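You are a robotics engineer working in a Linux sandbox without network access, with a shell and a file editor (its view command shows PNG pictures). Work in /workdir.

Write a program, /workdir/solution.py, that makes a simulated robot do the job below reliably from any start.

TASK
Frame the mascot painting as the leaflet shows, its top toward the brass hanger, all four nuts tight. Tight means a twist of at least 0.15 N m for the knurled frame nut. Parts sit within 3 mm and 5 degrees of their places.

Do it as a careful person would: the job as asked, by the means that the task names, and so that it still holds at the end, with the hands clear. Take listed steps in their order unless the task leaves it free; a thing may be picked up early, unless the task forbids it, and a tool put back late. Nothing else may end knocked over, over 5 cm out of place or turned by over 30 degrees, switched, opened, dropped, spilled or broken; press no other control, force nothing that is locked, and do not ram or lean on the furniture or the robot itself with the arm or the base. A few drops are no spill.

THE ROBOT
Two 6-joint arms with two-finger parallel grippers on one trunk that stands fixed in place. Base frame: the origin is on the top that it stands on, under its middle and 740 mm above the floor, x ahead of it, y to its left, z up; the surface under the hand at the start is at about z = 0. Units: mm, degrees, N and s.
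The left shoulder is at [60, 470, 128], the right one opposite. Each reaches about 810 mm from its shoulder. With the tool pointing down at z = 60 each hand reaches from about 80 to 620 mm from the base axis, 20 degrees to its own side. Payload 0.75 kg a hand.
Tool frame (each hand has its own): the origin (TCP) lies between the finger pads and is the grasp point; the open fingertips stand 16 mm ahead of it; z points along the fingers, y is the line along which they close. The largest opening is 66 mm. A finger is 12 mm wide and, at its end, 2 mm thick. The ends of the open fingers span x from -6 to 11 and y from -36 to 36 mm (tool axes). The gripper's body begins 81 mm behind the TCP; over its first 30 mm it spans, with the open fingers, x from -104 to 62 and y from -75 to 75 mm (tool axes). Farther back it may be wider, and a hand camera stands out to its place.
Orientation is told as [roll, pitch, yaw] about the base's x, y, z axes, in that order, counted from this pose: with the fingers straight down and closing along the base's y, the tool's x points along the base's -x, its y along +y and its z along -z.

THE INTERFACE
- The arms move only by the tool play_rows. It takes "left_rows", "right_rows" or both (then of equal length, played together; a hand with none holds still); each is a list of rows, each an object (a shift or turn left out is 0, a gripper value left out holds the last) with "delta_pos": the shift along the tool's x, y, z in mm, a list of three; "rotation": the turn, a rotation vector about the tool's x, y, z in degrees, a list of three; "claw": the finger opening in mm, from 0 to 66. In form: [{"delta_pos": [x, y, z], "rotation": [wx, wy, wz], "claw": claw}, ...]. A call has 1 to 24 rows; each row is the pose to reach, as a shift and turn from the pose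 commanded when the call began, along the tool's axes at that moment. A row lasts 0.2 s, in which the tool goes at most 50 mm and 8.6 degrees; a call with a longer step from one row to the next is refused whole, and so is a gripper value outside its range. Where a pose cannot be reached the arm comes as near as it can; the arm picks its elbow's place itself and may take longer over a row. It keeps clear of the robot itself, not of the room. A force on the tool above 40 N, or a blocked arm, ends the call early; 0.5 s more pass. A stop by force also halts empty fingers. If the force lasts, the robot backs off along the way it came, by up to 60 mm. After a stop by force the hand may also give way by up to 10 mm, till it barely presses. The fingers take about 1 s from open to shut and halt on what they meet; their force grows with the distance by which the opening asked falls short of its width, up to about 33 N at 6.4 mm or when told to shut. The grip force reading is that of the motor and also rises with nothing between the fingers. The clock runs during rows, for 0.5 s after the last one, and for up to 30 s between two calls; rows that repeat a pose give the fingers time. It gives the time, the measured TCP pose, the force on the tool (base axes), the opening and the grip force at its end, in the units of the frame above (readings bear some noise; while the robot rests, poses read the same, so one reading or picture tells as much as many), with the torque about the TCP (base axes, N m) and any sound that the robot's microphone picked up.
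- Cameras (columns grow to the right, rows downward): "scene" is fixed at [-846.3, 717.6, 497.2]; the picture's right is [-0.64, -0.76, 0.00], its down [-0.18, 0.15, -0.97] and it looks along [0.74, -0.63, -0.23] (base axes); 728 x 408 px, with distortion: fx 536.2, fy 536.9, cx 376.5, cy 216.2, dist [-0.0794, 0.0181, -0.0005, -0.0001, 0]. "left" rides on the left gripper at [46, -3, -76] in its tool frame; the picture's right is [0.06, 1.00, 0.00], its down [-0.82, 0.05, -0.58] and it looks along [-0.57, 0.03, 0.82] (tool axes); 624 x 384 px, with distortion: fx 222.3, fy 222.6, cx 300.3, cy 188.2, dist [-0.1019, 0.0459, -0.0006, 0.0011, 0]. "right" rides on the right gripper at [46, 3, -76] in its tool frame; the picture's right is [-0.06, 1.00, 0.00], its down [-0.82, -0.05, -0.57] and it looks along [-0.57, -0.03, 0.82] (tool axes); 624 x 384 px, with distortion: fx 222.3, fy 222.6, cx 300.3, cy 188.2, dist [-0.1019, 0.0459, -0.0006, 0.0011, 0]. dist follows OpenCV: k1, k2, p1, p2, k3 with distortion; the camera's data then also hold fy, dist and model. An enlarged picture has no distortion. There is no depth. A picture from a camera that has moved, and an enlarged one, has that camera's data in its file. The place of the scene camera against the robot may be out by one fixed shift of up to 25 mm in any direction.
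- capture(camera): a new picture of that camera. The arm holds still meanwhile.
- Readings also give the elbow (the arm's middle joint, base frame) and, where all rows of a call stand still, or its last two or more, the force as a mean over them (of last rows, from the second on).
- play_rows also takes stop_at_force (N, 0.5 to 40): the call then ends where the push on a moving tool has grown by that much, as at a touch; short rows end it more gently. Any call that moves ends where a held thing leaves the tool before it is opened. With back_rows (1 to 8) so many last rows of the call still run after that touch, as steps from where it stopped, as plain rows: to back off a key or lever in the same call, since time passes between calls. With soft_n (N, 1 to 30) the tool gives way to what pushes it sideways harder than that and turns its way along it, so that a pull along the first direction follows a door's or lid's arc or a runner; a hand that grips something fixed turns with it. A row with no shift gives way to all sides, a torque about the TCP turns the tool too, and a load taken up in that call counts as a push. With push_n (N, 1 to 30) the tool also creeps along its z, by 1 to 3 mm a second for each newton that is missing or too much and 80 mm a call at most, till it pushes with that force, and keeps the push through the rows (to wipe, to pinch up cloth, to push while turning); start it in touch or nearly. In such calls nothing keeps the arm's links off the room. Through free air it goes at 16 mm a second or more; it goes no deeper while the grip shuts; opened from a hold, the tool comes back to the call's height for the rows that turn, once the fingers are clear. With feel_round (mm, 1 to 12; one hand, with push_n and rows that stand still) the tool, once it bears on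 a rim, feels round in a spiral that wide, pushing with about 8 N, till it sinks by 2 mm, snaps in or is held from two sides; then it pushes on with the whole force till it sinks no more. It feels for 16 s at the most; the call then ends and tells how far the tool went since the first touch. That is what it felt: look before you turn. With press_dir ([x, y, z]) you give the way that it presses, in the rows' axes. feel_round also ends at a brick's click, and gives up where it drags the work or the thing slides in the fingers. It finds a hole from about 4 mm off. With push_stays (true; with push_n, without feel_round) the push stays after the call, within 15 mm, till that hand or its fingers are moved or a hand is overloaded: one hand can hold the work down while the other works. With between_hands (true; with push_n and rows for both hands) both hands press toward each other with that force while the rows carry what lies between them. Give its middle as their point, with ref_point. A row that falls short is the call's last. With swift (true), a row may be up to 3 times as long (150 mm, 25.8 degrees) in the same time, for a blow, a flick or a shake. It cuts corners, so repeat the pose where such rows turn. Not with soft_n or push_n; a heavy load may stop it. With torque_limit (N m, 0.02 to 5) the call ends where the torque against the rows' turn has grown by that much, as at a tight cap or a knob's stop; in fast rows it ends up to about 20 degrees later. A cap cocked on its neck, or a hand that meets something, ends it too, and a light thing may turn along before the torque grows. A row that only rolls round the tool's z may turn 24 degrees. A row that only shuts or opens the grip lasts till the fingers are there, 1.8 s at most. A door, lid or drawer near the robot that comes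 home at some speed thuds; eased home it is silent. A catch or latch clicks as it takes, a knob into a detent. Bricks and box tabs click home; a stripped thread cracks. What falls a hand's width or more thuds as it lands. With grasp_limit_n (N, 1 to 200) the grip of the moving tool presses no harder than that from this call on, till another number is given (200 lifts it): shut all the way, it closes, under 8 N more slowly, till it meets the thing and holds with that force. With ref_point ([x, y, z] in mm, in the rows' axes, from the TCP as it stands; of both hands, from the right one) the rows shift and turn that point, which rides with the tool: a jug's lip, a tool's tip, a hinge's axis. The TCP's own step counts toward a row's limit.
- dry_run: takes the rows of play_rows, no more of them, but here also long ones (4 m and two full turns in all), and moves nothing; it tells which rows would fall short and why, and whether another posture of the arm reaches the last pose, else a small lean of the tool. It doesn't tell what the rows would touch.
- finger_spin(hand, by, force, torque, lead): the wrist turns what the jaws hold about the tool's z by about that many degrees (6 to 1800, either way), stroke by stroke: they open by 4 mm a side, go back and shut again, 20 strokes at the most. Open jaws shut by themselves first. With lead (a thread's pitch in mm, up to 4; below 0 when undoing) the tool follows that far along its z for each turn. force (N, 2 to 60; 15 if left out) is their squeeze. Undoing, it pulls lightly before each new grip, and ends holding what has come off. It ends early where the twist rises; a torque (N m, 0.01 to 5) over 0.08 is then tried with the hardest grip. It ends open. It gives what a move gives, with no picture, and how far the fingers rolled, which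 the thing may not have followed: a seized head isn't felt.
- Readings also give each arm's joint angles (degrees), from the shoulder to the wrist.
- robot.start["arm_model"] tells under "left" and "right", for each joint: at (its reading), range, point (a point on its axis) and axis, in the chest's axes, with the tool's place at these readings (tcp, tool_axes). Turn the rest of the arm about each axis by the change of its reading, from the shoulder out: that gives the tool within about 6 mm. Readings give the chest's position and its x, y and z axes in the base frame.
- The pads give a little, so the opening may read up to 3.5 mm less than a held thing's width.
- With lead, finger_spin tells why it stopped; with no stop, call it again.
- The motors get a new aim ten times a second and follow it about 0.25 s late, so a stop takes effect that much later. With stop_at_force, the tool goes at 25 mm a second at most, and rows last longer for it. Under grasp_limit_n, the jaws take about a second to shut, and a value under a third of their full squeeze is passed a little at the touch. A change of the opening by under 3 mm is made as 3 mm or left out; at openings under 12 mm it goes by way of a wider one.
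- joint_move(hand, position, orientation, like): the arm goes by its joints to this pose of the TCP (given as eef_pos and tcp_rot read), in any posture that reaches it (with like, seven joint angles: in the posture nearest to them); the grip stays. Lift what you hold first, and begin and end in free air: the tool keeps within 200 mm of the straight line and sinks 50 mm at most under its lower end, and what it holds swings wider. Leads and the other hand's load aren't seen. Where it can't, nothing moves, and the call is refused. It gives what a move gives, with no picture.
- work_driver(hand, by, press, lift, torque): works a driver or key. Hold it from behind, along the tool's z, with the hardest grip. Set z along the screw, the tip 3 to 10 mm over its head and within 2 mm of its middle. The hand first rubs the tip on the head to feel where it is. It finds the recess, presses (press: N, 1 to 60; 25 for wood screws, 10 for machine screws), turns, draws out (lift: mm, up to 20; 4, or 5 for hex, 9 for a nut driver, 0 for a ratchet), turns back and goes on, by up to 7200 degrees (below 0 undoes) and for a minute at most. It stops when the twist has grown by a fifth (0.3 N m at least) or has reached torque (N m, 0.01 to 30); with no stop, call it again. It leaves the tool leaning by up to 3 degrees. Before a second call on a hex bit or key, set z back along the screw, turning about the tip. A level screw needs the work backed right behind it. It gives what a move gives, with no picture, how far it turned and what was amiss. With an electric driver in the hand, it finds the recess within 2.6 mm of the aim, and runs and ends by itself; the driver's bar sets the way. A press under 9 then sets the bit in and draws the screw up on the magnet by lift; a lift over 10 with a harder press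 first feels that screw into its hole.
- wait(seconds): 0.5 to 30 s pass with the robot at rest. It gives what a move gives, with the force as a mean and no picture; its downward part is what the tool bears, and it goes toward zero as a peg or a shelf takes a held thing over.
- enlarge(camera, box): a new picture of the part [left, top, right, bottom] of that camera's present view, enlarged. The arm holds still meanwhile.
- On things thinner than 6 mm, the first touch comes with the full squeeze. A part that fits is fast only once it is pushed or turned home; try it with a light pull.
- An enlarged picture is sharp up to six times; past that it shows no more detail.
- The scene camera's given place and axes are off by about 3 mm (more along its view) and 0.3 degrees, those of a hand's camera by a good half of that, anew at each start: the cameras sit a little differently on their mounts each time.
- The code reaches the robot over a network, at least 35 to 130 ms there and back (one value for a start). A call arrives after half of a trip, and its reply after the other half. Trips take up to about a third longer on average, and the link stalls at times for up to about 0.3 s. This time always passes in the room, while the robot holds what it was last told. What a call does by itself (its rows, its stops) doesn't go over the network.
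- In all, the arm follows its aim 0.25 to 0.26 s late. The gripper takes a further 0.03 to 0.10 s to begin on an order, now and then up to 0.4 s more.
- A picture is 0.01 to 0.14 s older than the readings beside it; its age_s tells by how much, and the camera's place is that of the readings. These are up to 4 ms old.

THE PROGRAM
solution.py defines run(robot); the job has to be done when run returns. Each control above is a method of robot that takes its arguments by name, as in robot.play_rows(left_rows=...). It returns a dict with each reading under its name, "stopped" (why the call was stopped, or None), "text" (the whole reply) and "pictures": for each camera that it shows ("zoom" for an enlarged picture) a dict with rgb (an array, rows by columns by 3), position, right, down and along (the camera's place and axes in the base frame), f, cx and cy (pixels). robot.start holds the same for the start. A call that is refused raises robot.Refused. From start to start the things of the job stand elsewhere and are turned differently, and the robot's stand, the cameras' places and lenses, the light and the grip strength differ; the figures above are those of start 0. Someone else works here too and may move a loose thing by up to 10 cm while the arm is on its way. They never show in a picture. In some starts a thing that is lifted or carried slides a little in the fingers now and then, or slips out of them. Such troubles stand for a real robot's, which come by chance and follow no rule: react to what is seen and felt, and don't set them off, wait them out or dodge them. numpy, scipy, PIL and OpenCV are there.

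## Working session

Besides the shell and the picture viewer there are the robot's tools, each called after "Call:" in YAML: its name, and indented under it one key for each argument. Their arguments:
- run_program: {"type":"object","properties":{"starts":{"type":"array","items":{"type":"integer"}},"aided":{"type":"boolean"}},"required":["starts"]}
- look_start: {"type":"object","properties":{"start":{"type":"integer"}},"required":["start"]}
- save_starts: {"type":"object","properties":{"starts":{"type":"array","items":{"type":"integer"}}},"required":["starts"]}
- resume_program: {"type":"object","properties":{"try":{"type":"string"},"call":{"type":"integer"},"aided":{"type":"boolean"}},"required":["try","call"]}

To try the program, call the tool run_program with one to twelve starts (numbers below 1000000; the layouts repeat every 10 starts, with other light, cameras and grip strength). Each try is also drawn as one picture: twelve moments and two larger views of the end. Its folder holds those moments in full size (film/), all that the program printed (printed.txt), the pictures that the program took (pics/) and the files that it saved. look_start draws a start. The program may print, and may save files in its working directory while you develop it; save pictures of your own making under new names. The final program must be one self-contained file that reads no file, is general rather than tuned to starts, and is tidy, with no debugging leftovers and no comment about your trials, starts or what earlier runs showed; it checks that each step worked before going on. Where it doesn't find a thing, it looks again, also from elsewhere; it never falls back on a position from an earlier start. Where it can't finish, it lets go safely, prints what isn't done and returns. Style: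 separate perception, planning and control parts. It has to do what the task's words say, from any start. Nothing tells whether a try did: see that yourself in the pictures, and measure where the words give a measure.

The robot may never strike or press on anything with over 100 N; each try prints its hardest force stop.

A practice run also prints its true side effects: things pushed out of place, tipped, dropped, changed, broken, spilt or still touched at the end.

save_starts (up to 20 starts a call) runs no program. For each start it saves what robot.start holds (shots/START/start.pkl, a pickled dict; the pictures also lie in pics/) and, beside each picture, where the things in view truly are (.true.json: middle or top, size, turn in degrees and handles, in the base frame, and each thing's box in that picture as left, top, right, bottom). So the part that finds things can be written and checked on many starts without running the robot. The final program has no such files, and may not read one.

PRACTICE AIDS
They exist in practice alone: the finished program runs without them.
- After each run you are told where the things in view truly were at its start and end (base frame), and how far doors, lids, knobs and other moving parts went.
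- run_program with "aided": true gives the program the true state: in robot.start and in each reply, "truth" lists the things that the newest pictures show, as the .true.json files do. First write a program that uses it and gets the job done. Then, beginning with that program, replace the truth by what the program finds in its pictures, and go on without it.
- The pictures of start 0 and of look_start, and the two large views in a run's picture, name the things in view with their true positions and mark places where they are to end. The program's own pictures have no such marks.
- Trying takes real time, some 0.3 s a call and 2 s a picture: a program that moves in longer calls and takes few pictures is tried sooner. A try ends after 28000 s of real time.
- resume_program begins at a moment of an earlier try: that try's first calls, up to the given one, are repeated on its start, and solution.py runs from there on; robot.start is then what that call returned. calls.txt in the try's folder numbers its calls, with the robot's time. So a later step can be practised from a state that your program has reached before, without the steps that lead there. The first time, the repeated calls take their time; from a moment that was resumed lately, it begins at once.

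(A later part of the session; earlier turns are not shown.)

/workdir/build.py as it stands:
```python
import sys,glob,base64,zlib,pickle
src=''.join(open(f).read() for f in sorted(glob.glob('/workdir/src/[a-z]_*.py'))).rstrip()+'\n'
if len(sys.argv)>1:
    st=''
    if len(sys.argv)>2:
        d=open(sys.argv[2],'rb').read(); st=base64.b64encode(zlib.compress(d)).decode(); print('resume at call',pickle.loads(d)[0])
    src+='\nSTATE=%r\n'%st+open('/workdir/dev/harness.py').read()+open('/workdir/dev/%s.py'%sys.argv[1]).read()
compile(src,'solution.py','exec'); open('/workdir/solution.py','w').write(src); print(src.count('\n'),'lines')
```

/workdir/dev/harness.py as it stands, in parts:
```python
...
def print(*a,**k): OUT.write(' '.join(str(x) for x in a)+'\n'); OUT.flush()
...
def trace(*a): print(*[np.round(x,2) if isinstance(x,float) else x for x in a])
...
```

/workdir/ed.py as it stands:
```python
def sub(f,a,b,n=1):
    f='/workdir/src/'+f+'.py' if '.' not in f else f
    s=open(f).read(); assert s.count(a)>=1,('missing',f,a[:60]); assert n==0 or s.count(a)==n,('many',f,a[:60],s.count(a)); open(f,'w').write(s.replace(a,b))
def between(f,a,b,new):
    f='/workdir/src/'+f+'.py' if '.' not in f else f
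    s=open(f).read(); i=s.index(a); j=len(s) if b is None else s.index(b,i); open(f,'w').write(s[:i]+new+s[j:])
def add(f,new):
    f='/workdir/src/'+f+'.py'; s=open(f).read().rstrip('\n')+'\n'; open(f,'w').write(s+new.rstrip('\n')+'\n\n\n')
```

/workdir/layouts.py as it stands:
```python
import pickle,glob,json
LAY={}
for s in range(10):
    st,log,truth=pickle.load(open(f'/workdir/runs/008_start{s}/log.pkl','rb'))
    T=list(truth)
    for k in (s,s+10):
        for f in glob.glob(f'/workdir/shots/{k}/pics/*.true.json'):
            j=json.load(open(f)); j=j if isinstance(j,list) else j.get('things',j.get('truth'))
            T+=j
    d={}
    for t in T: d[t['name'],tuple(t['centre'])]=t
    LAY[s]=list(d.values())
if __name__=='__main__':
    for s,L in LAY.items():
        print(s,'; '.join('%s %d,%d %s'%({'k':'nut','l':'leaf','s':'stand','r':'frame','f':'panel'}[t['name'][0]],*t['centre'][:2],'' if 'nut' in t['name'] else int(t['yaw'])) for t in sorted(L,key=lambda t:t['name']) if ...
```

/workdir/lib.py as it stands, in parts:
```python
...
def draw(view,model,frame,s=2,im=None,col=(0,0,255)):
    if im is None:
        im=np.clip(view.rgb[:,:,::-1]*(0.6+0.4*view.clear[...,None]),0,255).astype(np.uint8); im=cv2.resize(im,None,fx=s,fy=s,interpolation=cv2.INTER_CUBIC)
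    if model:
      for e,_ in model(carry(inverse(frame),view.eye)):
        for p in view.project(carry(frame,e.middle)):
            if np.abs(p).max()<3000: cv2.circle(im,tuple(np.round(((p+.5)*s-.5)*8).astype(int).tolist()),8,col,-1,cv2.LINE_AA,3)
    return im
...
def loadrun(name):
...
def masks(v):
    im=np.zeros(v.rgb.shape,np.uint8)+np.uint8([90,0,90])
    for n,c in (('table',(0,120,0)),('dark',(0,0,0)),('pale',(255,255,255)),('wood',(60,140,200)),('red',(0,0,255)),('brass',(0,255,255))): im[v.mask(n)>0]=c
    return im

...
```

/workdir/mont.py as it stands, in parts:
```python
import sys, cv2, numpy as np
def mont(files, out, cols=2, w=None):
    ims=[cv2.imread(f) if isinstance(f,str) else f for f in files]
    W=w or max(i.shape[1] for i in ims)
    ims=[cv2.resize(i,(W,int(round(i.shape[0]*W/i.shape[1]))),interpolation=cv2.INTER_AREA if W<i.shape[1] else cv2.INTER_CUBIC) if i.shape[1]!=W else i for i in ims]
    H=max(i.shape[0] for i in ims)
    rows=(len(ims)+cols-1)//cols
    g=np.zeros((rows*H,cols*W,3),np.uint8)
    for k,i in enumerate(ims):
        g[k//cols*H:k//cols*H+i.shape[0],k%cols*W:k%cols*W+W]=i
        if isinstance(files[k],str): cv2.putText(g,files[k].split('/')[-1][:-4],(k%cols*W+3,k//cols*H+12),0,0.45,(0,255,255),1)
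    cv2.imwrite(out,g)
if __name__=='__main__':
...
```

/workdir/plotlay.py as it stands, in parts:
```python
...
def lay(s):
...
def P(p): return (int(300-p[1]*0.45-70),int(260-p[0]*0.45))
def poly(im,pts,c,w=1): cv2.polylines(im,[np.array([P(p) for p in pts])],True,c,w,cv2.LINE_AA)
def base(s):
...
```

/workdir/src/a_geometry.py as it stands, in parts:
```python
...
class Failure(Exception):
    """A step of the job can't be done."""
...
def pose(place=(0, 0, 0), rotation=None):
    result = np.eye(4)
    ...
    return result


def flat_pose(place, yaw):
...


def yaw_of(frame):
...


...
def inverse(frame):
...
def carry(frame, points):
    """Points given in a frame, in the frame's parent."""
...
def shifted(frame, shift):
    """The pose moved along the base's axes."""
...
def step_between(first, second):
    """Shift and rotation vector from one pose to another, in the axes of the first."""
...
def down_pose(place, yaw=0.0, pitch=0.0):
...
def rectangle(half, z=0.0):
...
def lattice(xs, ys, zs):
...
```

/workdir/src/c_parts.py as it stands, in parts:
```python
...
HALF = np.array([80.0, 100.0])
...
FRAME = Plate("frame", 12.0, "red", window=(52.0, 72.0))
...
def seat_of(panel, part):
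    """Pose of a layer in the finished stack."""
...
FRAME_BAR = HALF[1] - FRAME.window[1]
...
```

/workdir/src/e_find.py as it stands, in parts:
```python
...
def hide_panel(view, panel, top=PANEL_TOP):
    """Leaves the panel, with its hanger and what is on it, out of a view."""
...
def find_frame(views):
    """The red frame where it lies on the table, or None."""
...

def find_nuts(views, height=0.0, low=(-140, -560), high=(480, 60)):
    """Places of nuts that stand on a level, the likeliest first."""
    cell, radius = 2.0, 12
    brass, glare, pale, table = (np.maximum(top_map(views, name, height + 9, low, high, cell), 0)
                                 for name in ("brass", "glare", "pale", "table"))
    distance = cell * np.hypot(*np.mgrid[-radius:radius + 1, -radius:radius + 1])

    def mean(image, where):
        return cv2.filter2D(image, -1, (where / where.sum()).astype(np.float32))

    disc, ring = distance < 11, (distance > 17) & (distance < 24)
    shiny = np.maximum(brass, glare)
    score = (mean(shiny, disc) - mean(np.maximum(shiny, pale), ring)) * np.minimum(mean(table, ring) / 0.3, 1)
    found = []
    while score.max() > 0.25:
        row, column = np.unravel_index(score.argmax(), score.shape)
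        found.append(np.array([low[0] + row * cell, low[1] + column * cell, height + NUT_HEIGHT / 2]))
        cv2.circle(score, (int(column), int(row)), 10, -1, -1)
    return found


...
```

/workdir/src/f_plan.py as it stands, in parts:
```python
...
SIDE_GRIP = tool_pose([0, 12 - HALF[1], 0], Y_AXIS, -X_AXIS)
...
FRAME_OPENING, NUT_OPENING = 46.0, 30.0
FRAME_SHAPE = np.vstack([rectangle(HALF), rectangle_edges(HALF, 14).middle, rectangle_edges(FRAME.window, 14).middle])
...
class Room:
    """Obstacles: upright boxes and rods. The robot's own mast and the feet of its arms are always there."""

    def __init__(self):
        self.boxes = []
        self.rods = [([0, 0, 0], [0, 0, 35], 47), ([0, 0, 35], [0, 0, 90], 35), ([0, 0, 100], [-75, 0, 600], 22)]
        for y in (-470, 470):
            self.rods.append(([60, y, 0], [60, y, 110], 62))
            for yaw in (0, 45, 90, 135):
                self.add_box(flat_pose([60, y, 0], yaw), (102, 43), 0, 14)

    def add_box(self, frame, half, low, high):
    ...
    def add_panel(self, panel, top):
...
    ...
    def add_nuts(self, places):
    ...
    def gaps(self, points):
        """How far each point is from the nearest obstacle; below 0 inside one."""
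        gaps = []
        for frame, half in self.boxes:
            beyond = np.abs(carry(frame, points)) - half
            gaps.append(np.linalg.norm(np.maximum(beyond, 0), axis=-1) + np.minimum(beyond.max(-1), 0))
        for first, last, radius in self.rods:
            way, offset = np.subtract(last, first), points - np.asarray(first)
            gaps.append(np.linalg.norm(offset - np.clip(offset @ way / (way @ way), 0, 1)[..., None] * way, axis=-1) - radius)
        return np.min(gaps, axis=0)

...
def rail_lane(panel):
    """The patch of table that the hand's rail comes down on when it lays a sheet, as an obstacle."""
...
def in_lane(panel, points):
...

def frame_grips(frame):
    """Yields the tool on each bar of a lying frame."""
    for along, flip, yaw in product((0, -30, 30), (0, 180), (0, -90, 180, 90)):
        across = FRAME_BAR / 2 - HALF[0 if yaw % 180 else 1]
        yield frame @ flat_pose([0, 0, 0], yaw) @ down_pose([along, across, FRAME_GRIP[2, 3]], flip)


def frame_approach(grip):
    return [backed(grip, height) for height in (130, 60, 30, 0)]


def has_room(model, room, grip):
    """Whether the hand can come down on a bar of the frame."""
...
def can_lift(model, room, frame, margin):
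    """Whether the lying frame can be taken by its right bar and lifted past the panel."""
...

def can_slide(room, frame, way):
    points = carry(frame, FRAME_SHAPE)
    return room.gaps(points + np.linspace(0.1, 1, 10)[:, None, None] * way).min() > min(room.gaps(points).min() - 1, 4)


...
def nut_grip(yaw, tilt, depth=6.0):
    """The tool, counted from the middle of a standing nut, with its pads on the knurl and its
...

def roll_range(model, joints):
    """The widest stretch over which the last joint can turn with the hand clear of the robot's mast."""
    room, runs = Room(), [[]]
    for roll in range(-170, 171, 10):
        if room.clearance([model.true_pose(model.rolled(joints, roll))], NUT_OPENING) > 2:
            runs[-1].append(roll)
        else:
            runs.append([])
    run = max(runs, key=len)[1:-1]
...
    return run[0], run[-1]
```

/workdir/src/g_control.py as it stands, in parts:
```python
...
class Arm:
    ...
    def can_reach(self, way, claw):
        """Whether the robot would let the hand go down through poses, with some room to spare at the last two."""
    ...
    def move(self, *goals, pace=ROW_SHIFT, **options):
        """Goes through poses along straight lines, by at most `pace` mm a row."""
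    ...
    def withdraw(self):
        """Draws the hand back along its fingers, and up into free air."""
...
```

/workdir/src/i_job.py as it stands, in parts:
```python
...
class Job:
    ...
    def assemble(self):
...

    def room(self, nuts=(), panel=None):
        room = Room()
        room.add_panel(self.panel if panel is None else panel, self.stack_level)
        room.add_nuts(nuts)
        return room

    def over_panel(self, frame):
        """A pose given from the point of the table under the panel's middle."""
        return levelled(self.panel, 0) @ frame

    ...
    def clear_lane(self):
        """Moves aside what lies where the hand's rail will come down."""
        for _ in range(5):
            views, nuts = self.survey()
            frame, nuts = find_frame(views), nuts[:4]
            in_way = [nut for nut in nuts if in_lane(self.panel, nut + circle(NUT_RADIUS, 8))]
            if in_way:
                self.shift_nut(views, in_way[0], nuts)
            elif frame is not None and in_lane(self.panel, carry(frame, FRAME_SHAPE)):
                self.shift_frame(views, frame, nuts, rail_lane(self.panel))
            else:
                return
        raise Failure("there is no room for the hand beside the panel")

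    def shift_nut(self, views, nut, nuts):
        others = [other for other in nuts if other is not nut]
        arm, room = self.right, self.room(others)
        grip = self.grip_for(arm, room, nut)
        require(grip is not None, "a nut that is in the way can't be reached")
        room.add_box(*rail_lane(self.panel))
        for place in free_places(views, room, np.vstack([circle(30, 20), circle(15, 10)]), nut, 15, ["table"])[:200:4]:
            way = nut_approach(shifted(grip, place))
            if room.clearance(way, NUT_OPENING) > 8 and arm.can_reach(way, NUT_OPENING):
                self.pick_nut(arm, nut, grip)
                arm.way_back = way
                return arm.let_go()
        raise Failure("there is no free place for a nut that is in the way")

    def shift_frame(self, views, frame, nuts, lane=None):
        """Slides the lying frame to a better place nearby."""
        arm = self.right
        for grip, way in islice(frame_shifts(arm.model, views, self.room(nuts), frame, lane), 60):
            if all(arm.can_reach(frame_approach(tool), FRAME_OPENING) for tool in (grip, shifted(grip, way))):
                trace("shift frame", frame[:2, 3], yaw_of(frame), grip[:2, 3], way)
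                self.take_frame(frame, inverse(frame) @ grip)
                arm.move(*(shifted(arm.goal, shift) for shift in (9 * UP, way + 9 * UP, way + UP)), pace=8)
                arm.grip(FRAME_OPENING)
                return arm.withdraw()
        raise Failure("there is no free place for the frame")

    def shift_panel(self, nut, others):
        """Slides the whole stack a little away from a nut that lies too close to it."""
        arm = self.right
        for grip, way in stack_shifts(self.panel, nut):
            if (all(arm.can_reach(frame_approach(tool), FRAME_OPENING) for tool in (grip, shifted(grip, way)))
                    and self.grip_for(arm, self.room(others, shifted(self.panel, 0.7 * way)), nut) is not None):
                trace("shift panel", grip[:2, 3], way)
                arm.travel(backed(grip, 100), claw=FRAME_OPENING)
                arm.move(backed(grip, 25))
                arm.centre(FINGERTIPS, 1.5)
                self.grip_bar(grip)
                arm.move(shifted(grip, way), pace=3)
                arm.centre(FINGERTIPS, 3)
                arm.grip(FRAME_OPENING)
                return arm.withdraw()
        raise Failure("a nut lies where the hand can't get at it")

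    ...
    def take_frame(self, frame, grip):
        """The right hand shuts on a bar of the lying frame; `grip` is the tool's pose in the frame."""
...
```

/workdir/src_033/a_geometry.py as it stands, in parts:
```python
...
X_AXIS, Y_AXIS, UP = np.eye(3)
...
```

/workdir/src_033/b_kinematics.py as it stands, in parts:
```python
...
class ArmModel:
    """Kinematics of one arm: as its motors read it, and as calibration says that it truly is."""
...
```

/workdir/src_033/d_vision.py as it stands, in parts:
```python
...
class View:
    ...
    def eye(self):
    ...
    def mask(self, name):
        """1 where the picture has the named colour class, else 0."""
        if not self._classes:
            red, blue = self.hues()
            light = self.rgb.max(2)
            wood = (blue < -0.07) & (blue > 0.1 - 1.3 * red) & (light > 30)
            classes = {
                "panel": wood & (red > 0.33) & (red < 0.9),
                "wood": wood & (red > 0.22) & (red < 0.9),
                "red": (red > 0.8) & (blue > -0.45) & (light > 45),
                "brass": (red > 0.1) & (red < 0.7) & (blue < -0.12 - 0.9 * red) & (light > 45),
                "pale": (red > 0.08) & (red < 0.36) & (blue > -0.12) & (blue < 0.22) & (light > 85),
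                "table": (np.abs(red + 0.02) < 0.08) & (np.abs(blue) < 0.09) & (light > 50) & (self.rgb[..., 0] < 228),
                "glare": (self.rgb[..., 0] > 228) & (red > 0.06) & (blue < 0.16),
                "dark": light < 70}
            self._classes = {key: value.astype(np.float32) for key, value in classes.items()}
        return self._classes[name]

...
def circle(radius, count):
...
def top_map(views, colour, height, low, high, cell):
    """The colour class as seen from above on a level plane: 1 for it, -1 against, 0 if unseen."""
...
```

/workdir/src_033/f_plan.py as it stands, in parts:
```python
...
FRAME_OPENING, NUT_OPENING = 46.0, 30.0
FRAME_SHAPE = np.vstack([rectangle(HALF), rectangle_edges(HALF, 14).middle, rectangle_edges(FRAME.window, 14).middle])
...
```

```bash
        if arm is not right or angle_between(grip[:3, 2], -UP) > 5:
            nut = self.rest_nut(grip)
            arm.partner.park()
            grip = self.grip_for(arm, self.room(), nut)
            require(grip is not None, "the nut on the pane is out of reach")
            self.pick_nut(arm, nut, grip)

    def over_stud(self, arm, top, roll):
        """Goes to look at a stud from close by. Gives the upright tool's pose at the stud's top."""
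        self.locate_panel(arm)
        stud = carry(self.panel, top)
        tool = pose(stud, arm.model.true_pose(arm.model.rolled(upright_posture(arm.model, stud + 40 * UP), roll))[:3, :3])
        arm.travel(backed(tool, 90))
        arm.move(tool @ STUD_SIGHT, pace=15)
        return tool

    def start_nut(self, arm, top, first, last):
        """Sets the nut that an arm holds on a stud and gives it its first turn. Gives the stud's top."""
        tool = self.over_stud(arm, top, first)
        for _ in range(3):
            view = arm.zoom(around(tool[:3, 3], 28))
            view.hide(carry(arm.tool, PADS + box((13, 13), 2, 20)))
            corner = fit_corner(view, pose(tool[:3, 3], self.panel[:3, :3]), top)
            stud, held = fit_stud(view, corner.frame, top), self.nut_in_hand(arm)
            trace("stud", view.number, corner.quality, stud.quality, stud.frame[:3, 3] - tool[:3, 3])
            require(is_bare(view, stud), "the stud isn't where it was")
            tool[:3, 3] = view.on_level(view.project(stud.frame[:3, 3]), STUD_TOP)
            if self.feel_for_stud(arm, tool, carry(held, -NUT_HEIGHT / 2 * UP)):
                arm.way_back = []
                arm.swing(held[:3, 3], min(last - first, 200), 6)
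                return tool[:3, 3]
            arm.move(tool @ STUD_SIGHT, pace=15)
        raise Failure("the nut would not go on the stud")

    def feel_for_stud(self, arm, stud, mouth):
        """Touches the stud's top with the nut's rim, then dabs about till the nut sinks deeper than that."""
        rim = None
        for offset in np.vstack([4.5 * Y_AXIS, np.zeros((2, 3)), circle(1.5, 6)[[0, 2, 4, 1, 3, 5]]]):
            arm.poise(stud @ pose(offset - mouth), mouth[None], 3.5, 1.0 if rim is None else 0.6)
            arm.lower(mouth, 7.5 if rim is None else 9.5)
            height = carry(arm.tool, mouth)[2]
            trace("dab", offset, carry(inverse(stud) @ arm.tool, mouth), arm.force)
            if rim is None:
                rim = height
                stud = shifted(stud, np.clip(rim - stud[2, 3], -2, 2) * UP)
            elif height < rim - 1.4:
                return True
            rim = max(rim, height)
            arm.lower(mouth, -11, pace=3)
        return False

    def screw_down(self, arm, axis, first, last):
        """Turns a nut down, stroke by stroke, till it stands on the frame and has twice borne the torque."""
        borne, gap = 0, 5.0
        for _ in range(30):
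            end = arm.roll_angle
            arm.grip(NUT_OPENING)
            nut = self.sight_nut(arm, np.r_[axis[:2], NUT_SEAT + gap], 5, 2)
            gap = nut[2] - NUT_SEAT
            trace("stroke", borne, gap, round(end), arm.tool[:3, 3] - nut, [t[0] for t in truth(self, "nut") if np.linalg.norm(t[0] - nut) < 20])
            if borne >= 2:
                return require(gap < 3, "a nut sticks on its stud")
            if np.linalg.norm((nut - axis)[:2]) > 1.5:
                axis = nut
            # Going back by whole sixths of a turn, the pads meet the knurl as they left it.
            start = end - 60 * ((end - first + 10) // 60)
            # Near its seat the nut needs the middle of the pads; before that, the last joint alone can spin it.
            seating = borne or gap < 2 + (last - start) / 360
            arm.roll(start)
            arm.move(down_pose(np.r_[axis[:2], TURNING_LEVEL], yaw_of(arm.goal) + 180) @ pose(-PADS * bool(seating)), pace=4)
            arm.centre(np.zeros(3), 1.2, 4)
            require(NUT_WIDTHS[0] < arm.grip(0) < NUT_WIDTHS[1], "the fingers missed the nut")
            if borne:
                stopped = arm.swing(PADS, min(last - start, 72), 3, torque_limit=PROOF_TORQUE)
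            elif seating:
                stopped = arm.swing(PADS, last - start, 6, torque_limit=TIGHT)
            else:
                stopped = arm.roll(last, torque_limit=TIGHT)
            borne = borne + 1 if stopped else 0
        raise Failure("a nut won't go down its stud")

    def fasten(self, corner):
        """Puts a nut on a stud, unless it has one, and tightens it with the arm that reaches it best."""
        top = STUD_TOPS[corner]
        mounted, loose = nuts_on_stack(self.locate_panel(self.right), self.panel)
        trace("on stack", mounted, loose, [t[0] for t in truth(self, "nut") if t[0][2] > 50])
        stud = carry(self.panel, top)
        arm = self.right if reaches_well(self.right.model, stud + 90 * UP) else self.left
        first, last = roll_range(arm.model, upright_posture(arm.model, np.r_[stud[:2], TURNING_LEVEL]))
        if corner in mounted:
            arm.partner.park()
            stud = self.over_stud(arm, top, first)[:3, 3]
        else:
            self.get_nut(arm, loose)
            stud = self.start_nut(arm, top, first, last)
        self.screw_down(arm, stud, first, last)
        self.tight.append(corner)
        self.tried_grips = []
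        arm.withdraw()
        arm.park()


E
cat > e2.py <<'E'
from ed import *
sub('a_geometry','''class Dropped(Failure):
    """A hand has lost what it held."""
''','''def require(condition, complaint):
    if not condition:
        raise Failure(complaint)
''')
sub('g_control','''                if "left the tool" in why:
                    self.way_back = []
                    raise Dropped(f"the {self.side} hand lost what it held")
''','''                if "left the tool" in why:
                    self.way_back = []
''')
sub('g_control','''                self.withdraw()
                self.travel(self.way_back[0])
''','''                self.move(shifted(self.goal, max(self.way_back[0][2, 3] - self.goal[2, 3], 0) * UP), pace=10)
                if self.way_back[0][2, 2] < -0.5:
                    self.travel(self.way_back[0])
''')
sub('g_control','joint_path(self.model, self.goal_joints, joints, ROW_SHIFT, ROW_TURN)','free_path(self.model, self.goal_joints, joints, ROW_SHIFT, ROW_TURN)')
between('g_control','    def settle(','    def centre(','''    def settle(self, within):
        """Shakes the joints free of friction and learns their lag, till the tool is that near to its goal."""
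        goal = self.goal_joints
        for gain in (0.8, 0.5):
            self.play([goal + STICK * size * (-1) ** k for k, size in enumerate(np.linspace(2.0, 0.6, 8))] + [goal])
            self.lead = self.lead + gain * (goal - self.joints)
            if np.linalg.norm((self.tool - self.goal)[:3, 3]) < within:
                break

''')
sub('c_parts','''STUD_TOPS = ''','''NUT_SEAT = STACK_TOP + NUT_HEIGHT / 2
STUD_TOPS = ''')
between('f_plan','# Height of the tool over a stud','# Pose of a sheet while','''# Height of the tool while it turns a nut: the fingertips stay just off the frame.
TURNING_LEVEL = STACK_TOP + 2.5 + FINGERTIPS[2]
# Where the tool stands, counted from a stud's top, so that its camera sees the stud past a held nut.
STUD_SIGHT = pose([-17, 0, -40])
''')
sub('f_plan','''

def straight_path(''','''# Poses, counted from the table under the panel, from which the hands look at it for calibration.
RIGHT_SIGHTS = [down_pose([-30, -20, 230]), down_pose([0, -60, 180], 90), down_pose([40, -30, 220], 170),
                down_pose([0, -190, 250], 90, -25), tool_pose([-20, -130, 190], [0, 1, -0.6], -X_AXIS),
                tool_pose([-30, -130, 140], [0, 1, -0.15], -X_AXIS), tool_pose([-10, -130, 230], [0, 1, -0.9], -X_AXIS)]
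LEFT_SIGHTS = [down_pose([-30, 30, 240]), down_pose([0, 50, 230], -90), down_pose([40, 30, 230], -170),
               down_pose([50, 130, 290], -115, -20), tool_pose([0, 110, 286], [0, -1, -2], -X_AXIS)]


def straight_path(''')
sub('f_plan','''def posture_for(''','''def free_path(model, first, last, shift, angle):
    """The same, but swinging wide where the hand would come close to the robot's mast."""
    def clearance(path):
        return Room().clearance([model.true_pose(joints) for joints in path], NUT_OPENING)

    def wide(joints):
        tool = model.true_pose(joints)
        goal = shifted(tool, max(190 - tool[0, 3], 0) * X_AXIS + 20 * UP)
        return [joints] + (straight_path(model, joints, [goal], shift, angle) or [])

    direct = joint_path(model, first, last, shift, angle)
    if clearance(direct) > min(25, clearance([first, last]) - 1):
        return direct
    out, back = wide(first), wide(last)
    return max(direct, out + joint_path(model, out[-1], back[-1], shift, angle) + back[::-1], key=clearance)


def posture_for(''')
sub('f_plan','''def hand_pieces(''','''def upright_posture(model, place):
    """Joint readings for a tool that points straight down, with its camera on the arm's own side."""
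    joints = posture_for(model, down_pose(place, -90 * np.sign(model.points[0, 1])))
    require(joints is not None, f"{np.round(place)} is out of reach")
    return joints


def reaches_well(model, place):
    """Whether an upright tool gets to a place with the elbow still well bent."""
    with suppress(Failure):
        return upright_posture(model, place)[2] > 25
    return False


def hand_pieces(''')
between('f_plan','    def add_panel(','    def add_nuts(','''    def add_panel(self, panel, top):
        """The panel on its riser, with its hanger, its studs and a rim as high as the stack."""
        bottom = PANEL_TOP - PANEL.thickness
        self.add_box(panel, RISER_HALF, 0, PANEL_TOP)
        self.add_box(panel @ pose([HALF[0] + 14, 0, 0]), (14, 14), bottom, PANEL_TOP)
        for sign, axis in product((-1, 1), np.eye(2)):
            half = np.where(axis, FRAME_BAR / 2, HALF)
            self.add_box(panel @ pose(np.r_[sign * (HALF - half), 0]), half, bottom, top)
        for stud in carry(panel, STUD_TOPS):
            self.rods.append((stud - 8 * UP, stud - 2 * UP, NUT_RADIUS))

''')
sub('f_plan','product((0, -30, 30), (0, 180), (0, 90, 180, -90))','product((0, -30, 30), (0, 180), (0, -90, 180, 90))')
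sub('f_plan','''def nut_grip(yaw''','''def frame_shifts(model, views, room, frame, lane):
    """Yields a grip and the way by which to slide the lying frame to where it can be lifted.
    If it has to leave a lane, any other free place will do after those."""
    fenced = deepcopy(room)
    if lane:
        fenced.add_box(*lane)
    ways = free_places(views, fenced, FRAME_SHAPE @ frame[:3, :3].T, frame[:3, 3], 7, ["table", "red"])[:200] - frame[:3, 3]
    ways = sorted(ways, key=lambda way: not can_slide(room, frame, way))
    grips = [grip for grip in frame_grips(frame) if has_room(model, room, grip)]
    for way in chain((way for way in ways if can_lift(model, room, shifted(frame, way), 6)), ways if lane else []):
        yield from islice(((grip, way) for grip in grips if has_room(model, room, shifted(grip, way))), 3)


def stack_shifts(panel, nut):
    """Yields a grip on the seated frame and a short way, square to that bar, that takes the stack away from a nut."""
    for distance, yaw in product((20, 30), (0, 90)):
        bar = shifted(seat_of(panel, FRAME), 2.5 * UP) @ flat_pose([0, 0, 0], yaw)
        yield bar @ down_pose([0, FRAME_BAR / 2 - HALF[0 if yaw else 1], FRAME_GRIP[2, 3]]), distance * bar[:3, 1] * np.sign(bar[:3, 1] @ (panel[:3, 3] - nut))


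def nut_grip(yaw''')
sub('f_plan','[shifted(back, (150 - back[2, 3]) * UP), shifted(back, 30 * UP)','[shifted(back, max(150 - back[2, 3], 35) * UP), shifted(back, 30 * UP)')
between('f_plan','def free_places(','    offsets = lattice(np.arange(-200','''def free_places(views, room, shape, near, margin, colours):
    """Places at which the points of `shape` lie on the given colours and clear of all obstacles, the nearest first."""
''')
sub('f_plan','ground = np.maximum(view.mask("table"), view.mask("red"))','ground = np.max([view.mask(name) for name in colours], axis=0)')
sub('f_plan','''    if len(run) < 4:
        raise Failure("there is no room to turn a nut")
''','''    require(len(run) > 7, "there is no room to turn a nut")
''')
sub('a_geometry','from itertools import islice, product','from copy import deepcopy\nfrom itertools import chain, islice, product')
sub('e_find','''def search_stand(''','''def without_layer(view, layer, margin=25):
    """The view with a layer that is held in front of the camera, if there is one, left out."""
    if layer is not None:
        view.hide(carry(layer, box(HALF + margin, -6, 6)))
    return view


def search_stand(''')
add('e_find','''

def is_nut(fit):
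    return fit.quality > 0.55 and fit.in_sight > 30


def nuts_on_stack(view, panel):
    """The corners whose studs carry a nut, and the places of nuts that lie loose on the pane or the frame."""
    def seen(place, reach):
        fit = fit_nut(view, pose(place), reach, 0.1, 0.1)
        face = carry(fit.frame, circle(7, 16) + NUT_HEIGHT / 2 * UP)
        return fit.frame[:3, 3] if is_nut(fit) and view.share("brass", face) + view.share("glare", face) > 0.6 else None

    studs = carry(levelled(panel, NUT_SEAT), HOLES)
    mounted = [corner for corner, stud in enumerate(studs) if any(seen(stud + gap * UP, 0) is not None for gap in (0, 4, 8))]
    for corner in mounted:
        view.hide(studs[corner] + box((13, 13), -7, 15))
    loose = []
    for level in (STACK_TOP, seat_height(FRAME)):
        places = carry(levelled(panel, level + NUT_HEIGHT), lattice(np.arange(-78, 79, 3), np.arange(-99, 100, 3), 0))
        inside = (np.abs(carry(inverse(panel), places))[:, :2] < np.subtract(FRAME.window, 6)).all(1)
        places = places[inside == (level < STACK_TOP)]
        shiny = np.maximum(view.mask("brass"), view.mask("glare")) * view.clear
        inner, outer = (read_pixels(shiny, view.project(places[:, None] + circle(radius, 16))).mean(1) for radius in (7, 17))
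        score = np.where(inner > 0.7, 2 * inner - outer, 0)
        for _ in range(12):
            if score.max() > 0:
                place = places[score.argmax()]
                score[np.linalg.norm(places - place, axis=1) < 12] = 0
                loose.append(seen(place - NUT_HEIGHT / 2 * UP, 5))
    return mounted, [place for place in loose if place is not None]
''')
sub('dev/harness.py',"dict(tight=[],resting=None)","dict(tight=[],tried_grips=[],setbacks=0)")
sub('dev/harness.py',"a.model.clockwise=np.sign(a.model.axes[5] @ a.model.tool[:3, 2])","a.__dict__.setdefault('way_back',[])")
E
python3 e2.py && cat > t3.py <<'E'
from lib import *
from plotlay import lay
import re
for s in range(10):
    st,log,V=loadrun(f'033_start{s}')
    panel,frame,nuts,_,_=lay(s); M=ArmModel(st,'right')
    i0=[i for i,m in enumerate(V.meta) if m['call']>42][0]
    views=[V[i] for i in range(i0,i0+3)]
    for v in views: hide_panel(v,panel)
    room=Room(); room.add_panel(panel,52); room.add_nuts(nuts)
    t=time.time(); msg=[s,'lane',in_lane(panel,carry(frame,FRAME_SHAPE)),'lift',can_lift(M,room,frame,0)]
    g,w=next(frame_shifts(M,views,room,frame,rail_lane(panel)),(None,None))
    if g is not None: msg+=[carry(inverse(frame),g[:3,3])[:2],w[:2],can_slide(room,frame,w),can_lift(M,room,shifted(frame,w),0)]
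    print(*msg,'%.1fs'%(time.time()-t))
E
python3 t3.py
```

```text
0 lane True lift False [-66.  -0.] [ 72. -56.] True True 1.1s
1 lane True lift True [  0. -86.] [  0. -24.] True True 1.0s
2 lane True lift False [  0. -86.] [ 96. -56.] True True 1.1s
3 lane True lift True [  0. -86.] [  0. -16.] True True 1.0s
4 lane True lift True [ -0. -86.] [ 16. -56.] True True 1.1s
5 lane True lift True [  0. -86.] [ 16. -64.] True True 1.1s
6 lane False lift True [  0. -86.] [0. 0.] True True 1.1s
7 lane True lift True [  0. -86.] [ 72. -16.] True True 1.1s
8 lane True lift True [  0. -86.] [-32.   8.] True True 1.1s
9 lane True lift False [  0. -86.] [ 48. -80.] True True 1.1s
```

```bash
cd /workdir && cat > t4.py <<'E'
from lib import *
from plotlay import lay
ims=[]
for s in (0,2,7,4):
    st,log,V=loadrun(f'033_start{s}')
    panel,frame,nuts,leaf,_=lay(s); M=ArmModel(st,'right')
    i0=[i for i,m in enumerate(V.meta) if m['call']>42][0]
    views=[V[i] for i in range(i0,i0+3)]
    for v in views: hide_panel(v,panel)
    room=Room(); room.add_panel(panel,52); room.add_nuts(nuts)
    g,w=next(frame_shifts(M,views,room,frame,rail_lane(panel)))
    v=views[0]; a=draw(v,frame_outline,shifted(frame,w),1,col=(255,0,0)); ims.append(np.hstack([a,draw(v,frame_outline,shifted(frame,w),1,masks(v),col=(255,0,0))]))
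cv2.imwrite('v1.png',cv2.resize(np.vstack(ims[:3]),None,fx=.9,fy=.9))
E
python3 t4.py
```

```text
(no output)
```

View /workdir/v1.png

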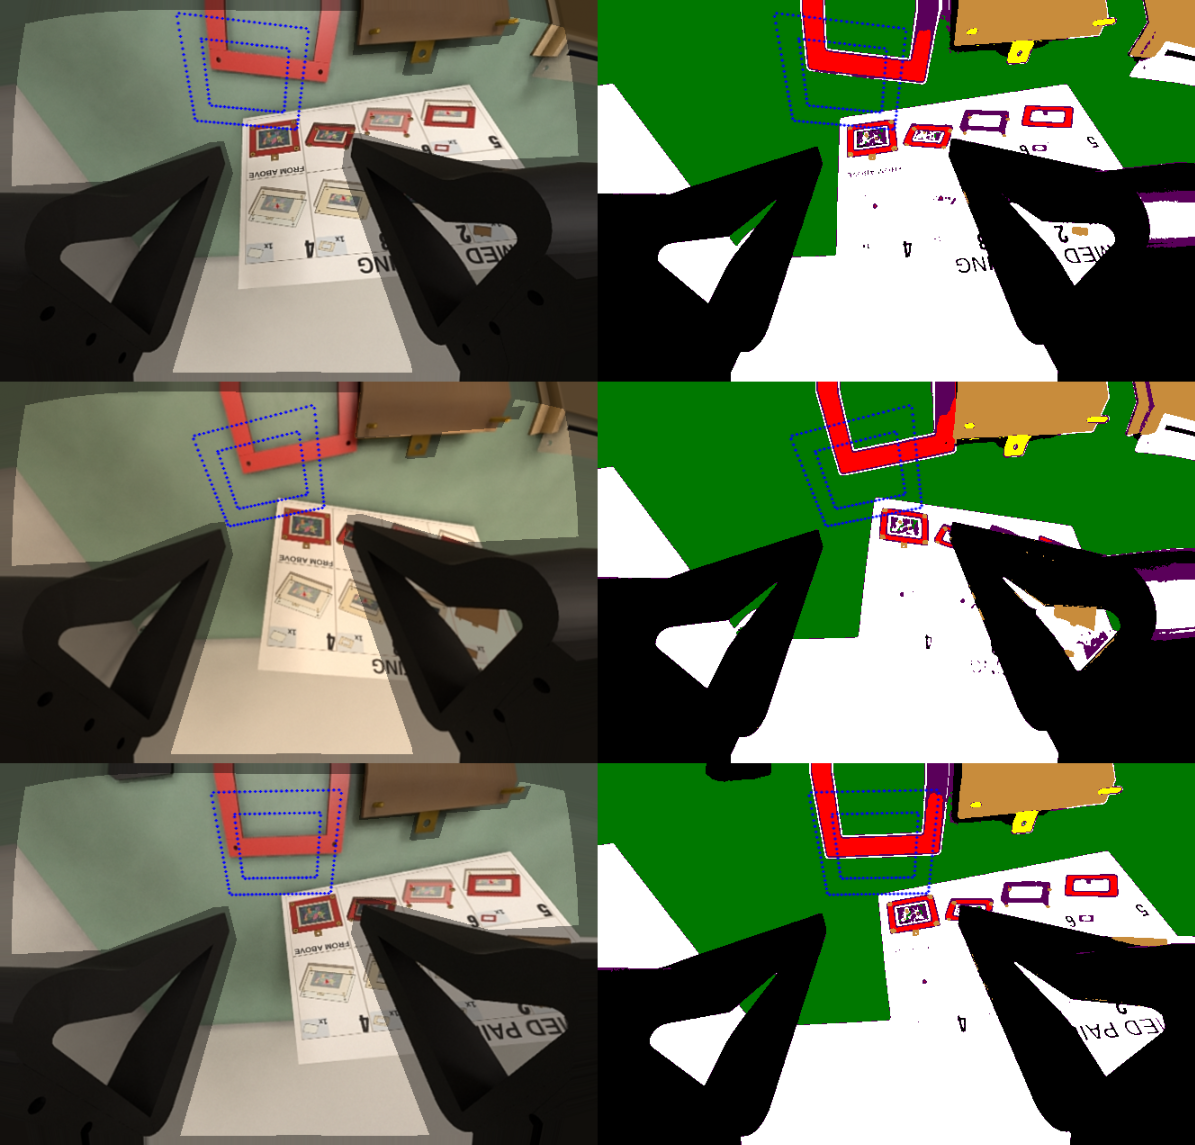

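```bash
cd /workdir && cat > e3.py <<'E'
from ed import *
sub('d_vision','"red": (red > 0.8) & (blue > -0.45) & (light > 45),','"red": (red > np.where(blue > 0.02, 0.62, 0.8)) & (blue > -0.45) & (light > 45),')
sub('e_find','''def find_nuts(''','''class FreeTable:
    """The table on the right as far as the leaflet and the table's edge, beyond which all is pale."""
    LOW, HIGH, CELL = np.array([-200, -700]), np.array([640, 60]), 4.0

    def __init__(self, views):
        pale = (top_map(views, "pale", 0, self.LOW, self.HIGH, self.CELL) > 0).astype(np.uint8)
        _, blobs, stats, _ = cv2.connectedComponentsWithStats(cv2.morphologyEx(pale, cv2.MORPH_OPEN, np.ones((2, 2), np.uint8)))
        pale = cv2.morphologyEx(((blobs > 0) & (stats[blobs, cv2.CC_STAT_AREA] > 300)).astype(np.uint8),
                                cv2.MORPH_CLOSE, np.ones((17, 17), np.uint8))
        self.distance = self.CELL * (cv2.distanceTransform(1 - pale, cv2.DIST_L2, 3) - cv2.distanceTransform(pale, cv2.DIST_L2, 3))

    def gaps(self, points):
        """How far points are from its border, which is taken to lean back like the leaflet."""
        cells = np.clip((points[..., :2] - self.LOW) // self.CELL, 0, np.subtract(self.distance.shape, 1)).astype(int)
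        flat = self.distance[cells[..., 0], cells[..., 1]] - 5
        return np.maximum(flat, 0.8 * flat + 0.6 * points[..., 2])


def find_nuts(''')
sub('f_plan','''    def __init__(self):
        self.boxes = []
''','''    def __init__(self, table=None):
        self.table, self.boxes = table, []
''')
sub('f_plan','        gaps = []\n','        gaps = [] if self.table is None else [self.table.gaps(points)]\n')
sub('f_plan','''        for sign, axis in product((-1, 1), np.eye(2)):
            half = np.where(axis, FRAME_BAR / 2, HALF)
            self.add_box(panel @ pose(np.r_[sign * (HALF - half), 0]), half, bottom, top)
''','''        self.add_frame(panel, bottom, top)
''')
sub('f_plan','''    def add_panel(''','''    def add_frame(self, frame, low, high):
        for sign, axis in product((-1, 1), np.eye(2)):
            half = np.where(axis, FRAME_BAR / 2, HALF)
            self.add_box(frame @ pose(np.r_[sign * (HALF - half), 0]), half, low, high)

    def add_panel(''')
between('f_plan','def free_places(','def roll_range(','''def free_places(room, shape, near, margin):
    """Places at which the points of `shape` lie clear of all obstacles, the nearest first."""
    offsets = lattice(np.arange(-240, 241, 8), np.arange(-240, 241, 8), 0)
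    places = near + offsets[np.argsort(np.linalg.norm(offsets, axis=1))]
    return places[room.gaps(places[:, None] + shape).min(1) > margin]


''')
between('f_plan','def frame_shifts(','def stack_shifts(','''def frame_shifts(model, room, frame, lane):
    """Yields a grip and the way by which to slide the lying frame to where it can be lifted.
    If it has to leave a lane, any other free place will do after those."""
    fenced = deepcopy(room)
    if lane:
        fenced.add_box(*lane)
    ways = free_places(fenced, FRAME_SHAPE @ frame[:3, :3].T, frame[:3, 3], 6)[:200] - frame[:3, 3]
    ways = [way for way in ways if can_slide(room, frame, way)] or ways
    grips = [grip for grip in frame_grips(frame) if has_room(model, room, grip)]
    for way in chain((way for way in ways if can_lift(model, room, shifted(frame, way), 6)), ways if lane else []):
        yield from islice(((grip, way) for grip in grips if has_room(model, room, shifted(grip, way))), 3)


''')
between('i_job','    def room(self','    def over_panel','''    def room(self, nuts=(), views=None, shift=0):
        room = Room(FreeTable(views) if views else None)
        room.add_panel(shifted(self.panel, shift), self.stack_level)
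        room.add_nuts(nuts)
        return room

''')
sub('i_job','self.room(others, shifted(self.panel, 0.7 * way))','self.room(others, shift=0.7 * way)')
sub('i_job','frame_shifts(arm.model, views, self.room(nuts), frame, lane)','frame_shifts(arm.model, self.room(nuts, views), frame, lane)')
sub('i_job','self.shift_nut(views, in_way[0], nuts)','self.shift_nut(views, frame, nuts, in_way[0])')
sub('i_job','''    def shift_nut(self, views, nut, nuts):
        others = [other for other in nuts if other is not nut]
        arm, room = self.right, self.room(others)
''','''    def shift_nut(self, views, frame, nuts, nut):
        arm, room = self.right, self.room([other for other in nuts if other is not nut], views)
        if frame is not None:
            room.add_frame(frame, 0, FRAME.thickness)
''')
sub('i_job','free_places(views, room, np.vstack([circle(30, 20), circle(15, 10)]), nut, 15, ["table"])[:200:4]','free_places(room, np.zeros((1, 3)), nut, 40)[:200:4]')
E
python3 e3.py; cat > t3.py <<'E'
from lib import *
from plotlay import *
ims=[]
for s in range(10):
    st,log,V=loadrun(f'033_start{s}')
    panel,frame,nuts,_,_=lay(s); M=ArmModel(st,'right')
    i0=[i for i,m in enumerate(V.meta) if m['call']>42][0]
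    views=[V[i] for i in range(i0,i0+3)]
    for v in views: hide_panel(v,panel)
    T=FreeTable(views); room=Room(T); room.add_panel(panel,52); room.add_nuts(nuts)
    f=find_frame(views)
    im=base(s)
    for c in np.argwhere(np.abs(T.distance)<5): cv2.circle(im,P(T.LOW+c*4),1,(255,128,0),-1)
    t=time.time(); msg=[s,step_between(frame,f)[[0,1,5]],'lane',in_lane(panel,carry(frame,FRAME_SHAPE))]
    for lane in (rail_lane(panel),None):
        g,w=next(frame_shifts(M,room,frame,lane),(None,None))
        if g is None: msg+=['NONE']; break
        msg+=[carry(inverse(frame),g[:3,3])[:2],w[:2],can_slide(room,frame,w)]; frame=shifted(frame,w)
        poly(im,carry(frame,rectangle(HALF)),(255,0,255)); poly(im,carry(frame,rectangle(FRAME.window)),(255,0,255))
        if can_lift(M,room,frame,0): break
    print(*msg,'%.1fs'%(time.time()-t)); ims.append(im[:,150:])
cv2.imwrite('v1.png',np.vstack([np.hstack(ims[:5]),np.hstack(ims[5:])]))
E
python3 t3.py
```

```text
0 [-9.8  -1.64 -0.19] lane True [66. -0.] [-32.   8.] True NONE 2.1s
1 [ 3.34 -0.65  1.06] lane True [  0. -86.] [  0. -24.] True 1.2s
2 [ 0.21 -3.77 -1.29] lane True [  0. -86.] [ 56. -96.] True 1.1s
3 [ 1.18 -4.66  0.49] lane True [  0. -86.] [ 0. -8.] True 1.2s
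4 [-3.17  1.01 -0.89] lane True [ -0. -86.] [ 16. -56.] True 1.1s
5 [-0.99 -5.21 -0.65] lane True [  0. -86.] [ 16. -64.] True 1.3s
6 [ 3.36 -3.39 -1.43] lane False [  0. -86.] [0. 0.] True 1.2s
7 [ 2.58 -0.7   1.03] lane True [  0. -86.] [ 64. -56.] True 1.3s
8 [-0.02  0.71  0.43] lane True [  0. -86.] [-32.   8.] True 1.2s
9 [ 0.53 -2.23  0.3 ] lane True [  0. -86.] [ 48. -80.] True 1.3s
```

View /workdir/v1.png

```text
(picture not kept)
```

```bash
cd /workdir && cat > e4.py <<'E'
from ed import *
between('f_plan','def can_slide(','def stack_shifts(','''def can_slide(room, frame, goal):
    points = np.linspace(carry(frame, FRAME_SHAPE), carry(goal, FRAME_SHAPE), 10)
    return room.gaps(points).min() > min(room.gaps(points[0]).min() - 1, 4)


def frame_shifts(model, room, frame, lane):
    """Yields a grip in the lying frame and a pose to slide it to, from which it can be lifted.
    If it has to leave a lane, any other free place will do after those."""
    fenced = deepcopy(room)
    if lane:
        fenced.add_box(*lane)
    goals = [flat_pose(place, yaw) for yaw in (yaw_of(frame), 0, 10)
             for place in free_places(fenced, carry(flat_pose([0, 0, 0], yaw), FRAME_SHAPE), frame[:3, 3], 8)[:200]]
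    goals.sort(key=lambda goal: np.linalg.norm(step_between(frame, goal)))
    goals = [goal for goal in goals if can_slide(room, frame, goal)] or goals
    grips = [grip for grip in FRAME_GRIPS if has_room(model, room, frame @ grip)]
    for goal in chain((goal for goal in goals if can_lift(model, room, goal, 6)), goals if lane else []):
        yield from islice(((grip, goal) for grip in grips if has_room(model, room, goal @ grip)), 3)


''')
between('f_plan','def frame_grips(','def frame_approach(','')
sub('f_plan','''FRAME_GRIP = down_pose([0, FRAME_BAR / 2 - HALF[1], 11])
''','''FRAME_GRIPS = [flat_pose([0, 0, 0], bar) @ down_pose([along, FRAME_BAR / 2 - HALF[0 if bar % 180 else 1], 11], flip)
               for along, flip, bar in product((0, -30, 30), (0, 180), (0, 90, -90, 180))]
FRAME_GRIP = FRAME_GRIPS[0]
''')
between('f_plan','def stack_shifts(','def nut_grip(','''def stack_shifts(panel, nut):
    """Yields a grip on the seated frame and a short way, square to that bar, that takes the stack away from a nut."""
    for distance, grip in product((20, 30), FRAME_GRIPS[:2]):
        tool = shifted(seat_of(panel, FRAME), 2.5 * UP) @ grip
        yield tool, distance * tool[:3, 1] * np.sign(tool[:3, 1] @ (panel[:3, 3] - nut))


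''')
between('i_job','        for grip, way in islice(frame_shifts','        raise Failure("there is no free place for the frame")','''        for grip, goal in islice(frame_shifts(arm.model, self.room(nuts, views), frame, lane), 60):
            if all(arm.can_reach(frame_approach(place @ grip), FRAME_OPENING) for place in (frame, goal)):
                trace("shift frame", frame[:2, 3], yaw_of(frame), grip[:2, 3], goal[:2, 3], yaw_of(goal))
                self.take_frame(frame, grip)
                arm.move(shifted(arm.goal, 9 * UP), shifted(goal @ grip, 9 * UP), shifted(goal @ grip, 2 * UP), pace=8)
                arm.grip(FRAME_OPENING)
                return arm.withdraw()
''')
sub('t3.py',"msg+=[carry(inverse(frame),g[:3,3])[:2],w[:2],can_slide(room,frame,w)]; frame=shifted(frame,w)","msg+=[g[:2,3],w[:2,3],round(yaw_of(w)),can_slide(room,frame,w)]; frame=w")
E
python3 e4.py; python3 t3.py; cat > dev/xb.py <<'E'
def experiment(job):
    job.assemble(); print("DONE")
E
python3 build.py xa
```

```text
0 [-9.8  -1.64 -0.19] lane True [66. -0.] [ 172. -258.] 0 True [66. -0.] [ 204. -266.] 0 True 6.1s
1 [ 3.34 -0.65  1.06] lane True [  0. -86.] [ 226. -249.] 10 True 3.5s
2 [ 0.21 -3.77 -1.29] lane True [  0. -86.] [ 243. -350.] 10 True 3.5s
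3 [ 1.18 -4.66  0.49] lane True [  0. -86.] [ 189. -259.] 3 True 3.4s
4 [-3.17  1.01 -0.89] lane True [  0. -86.] [ 231. -242.] 20 True 3.3s
5 [-0.99 -5.21 -0.65] lane True [  0. -86.] [ 174. -165.] 0 True 3.3s
6 [ 3.36 -3.39 -1.43] lane False [  0. -86.] [ 270. -335.] -7 True 3.5s
7 [ 2.58 -0.7   1.03] lane True [  0. -86.] [ 254. -345.] 10 True 3.4s
8 [-0.02  0.71  0.43] lane True [  0. -86.] [ 173. -168.] 3 True 3.5s
9 [ 0.53 -2.23  0.3 ] lane True [  0. -86.] [ 281. -270.] 0 True 3.4s
2112 lines
```

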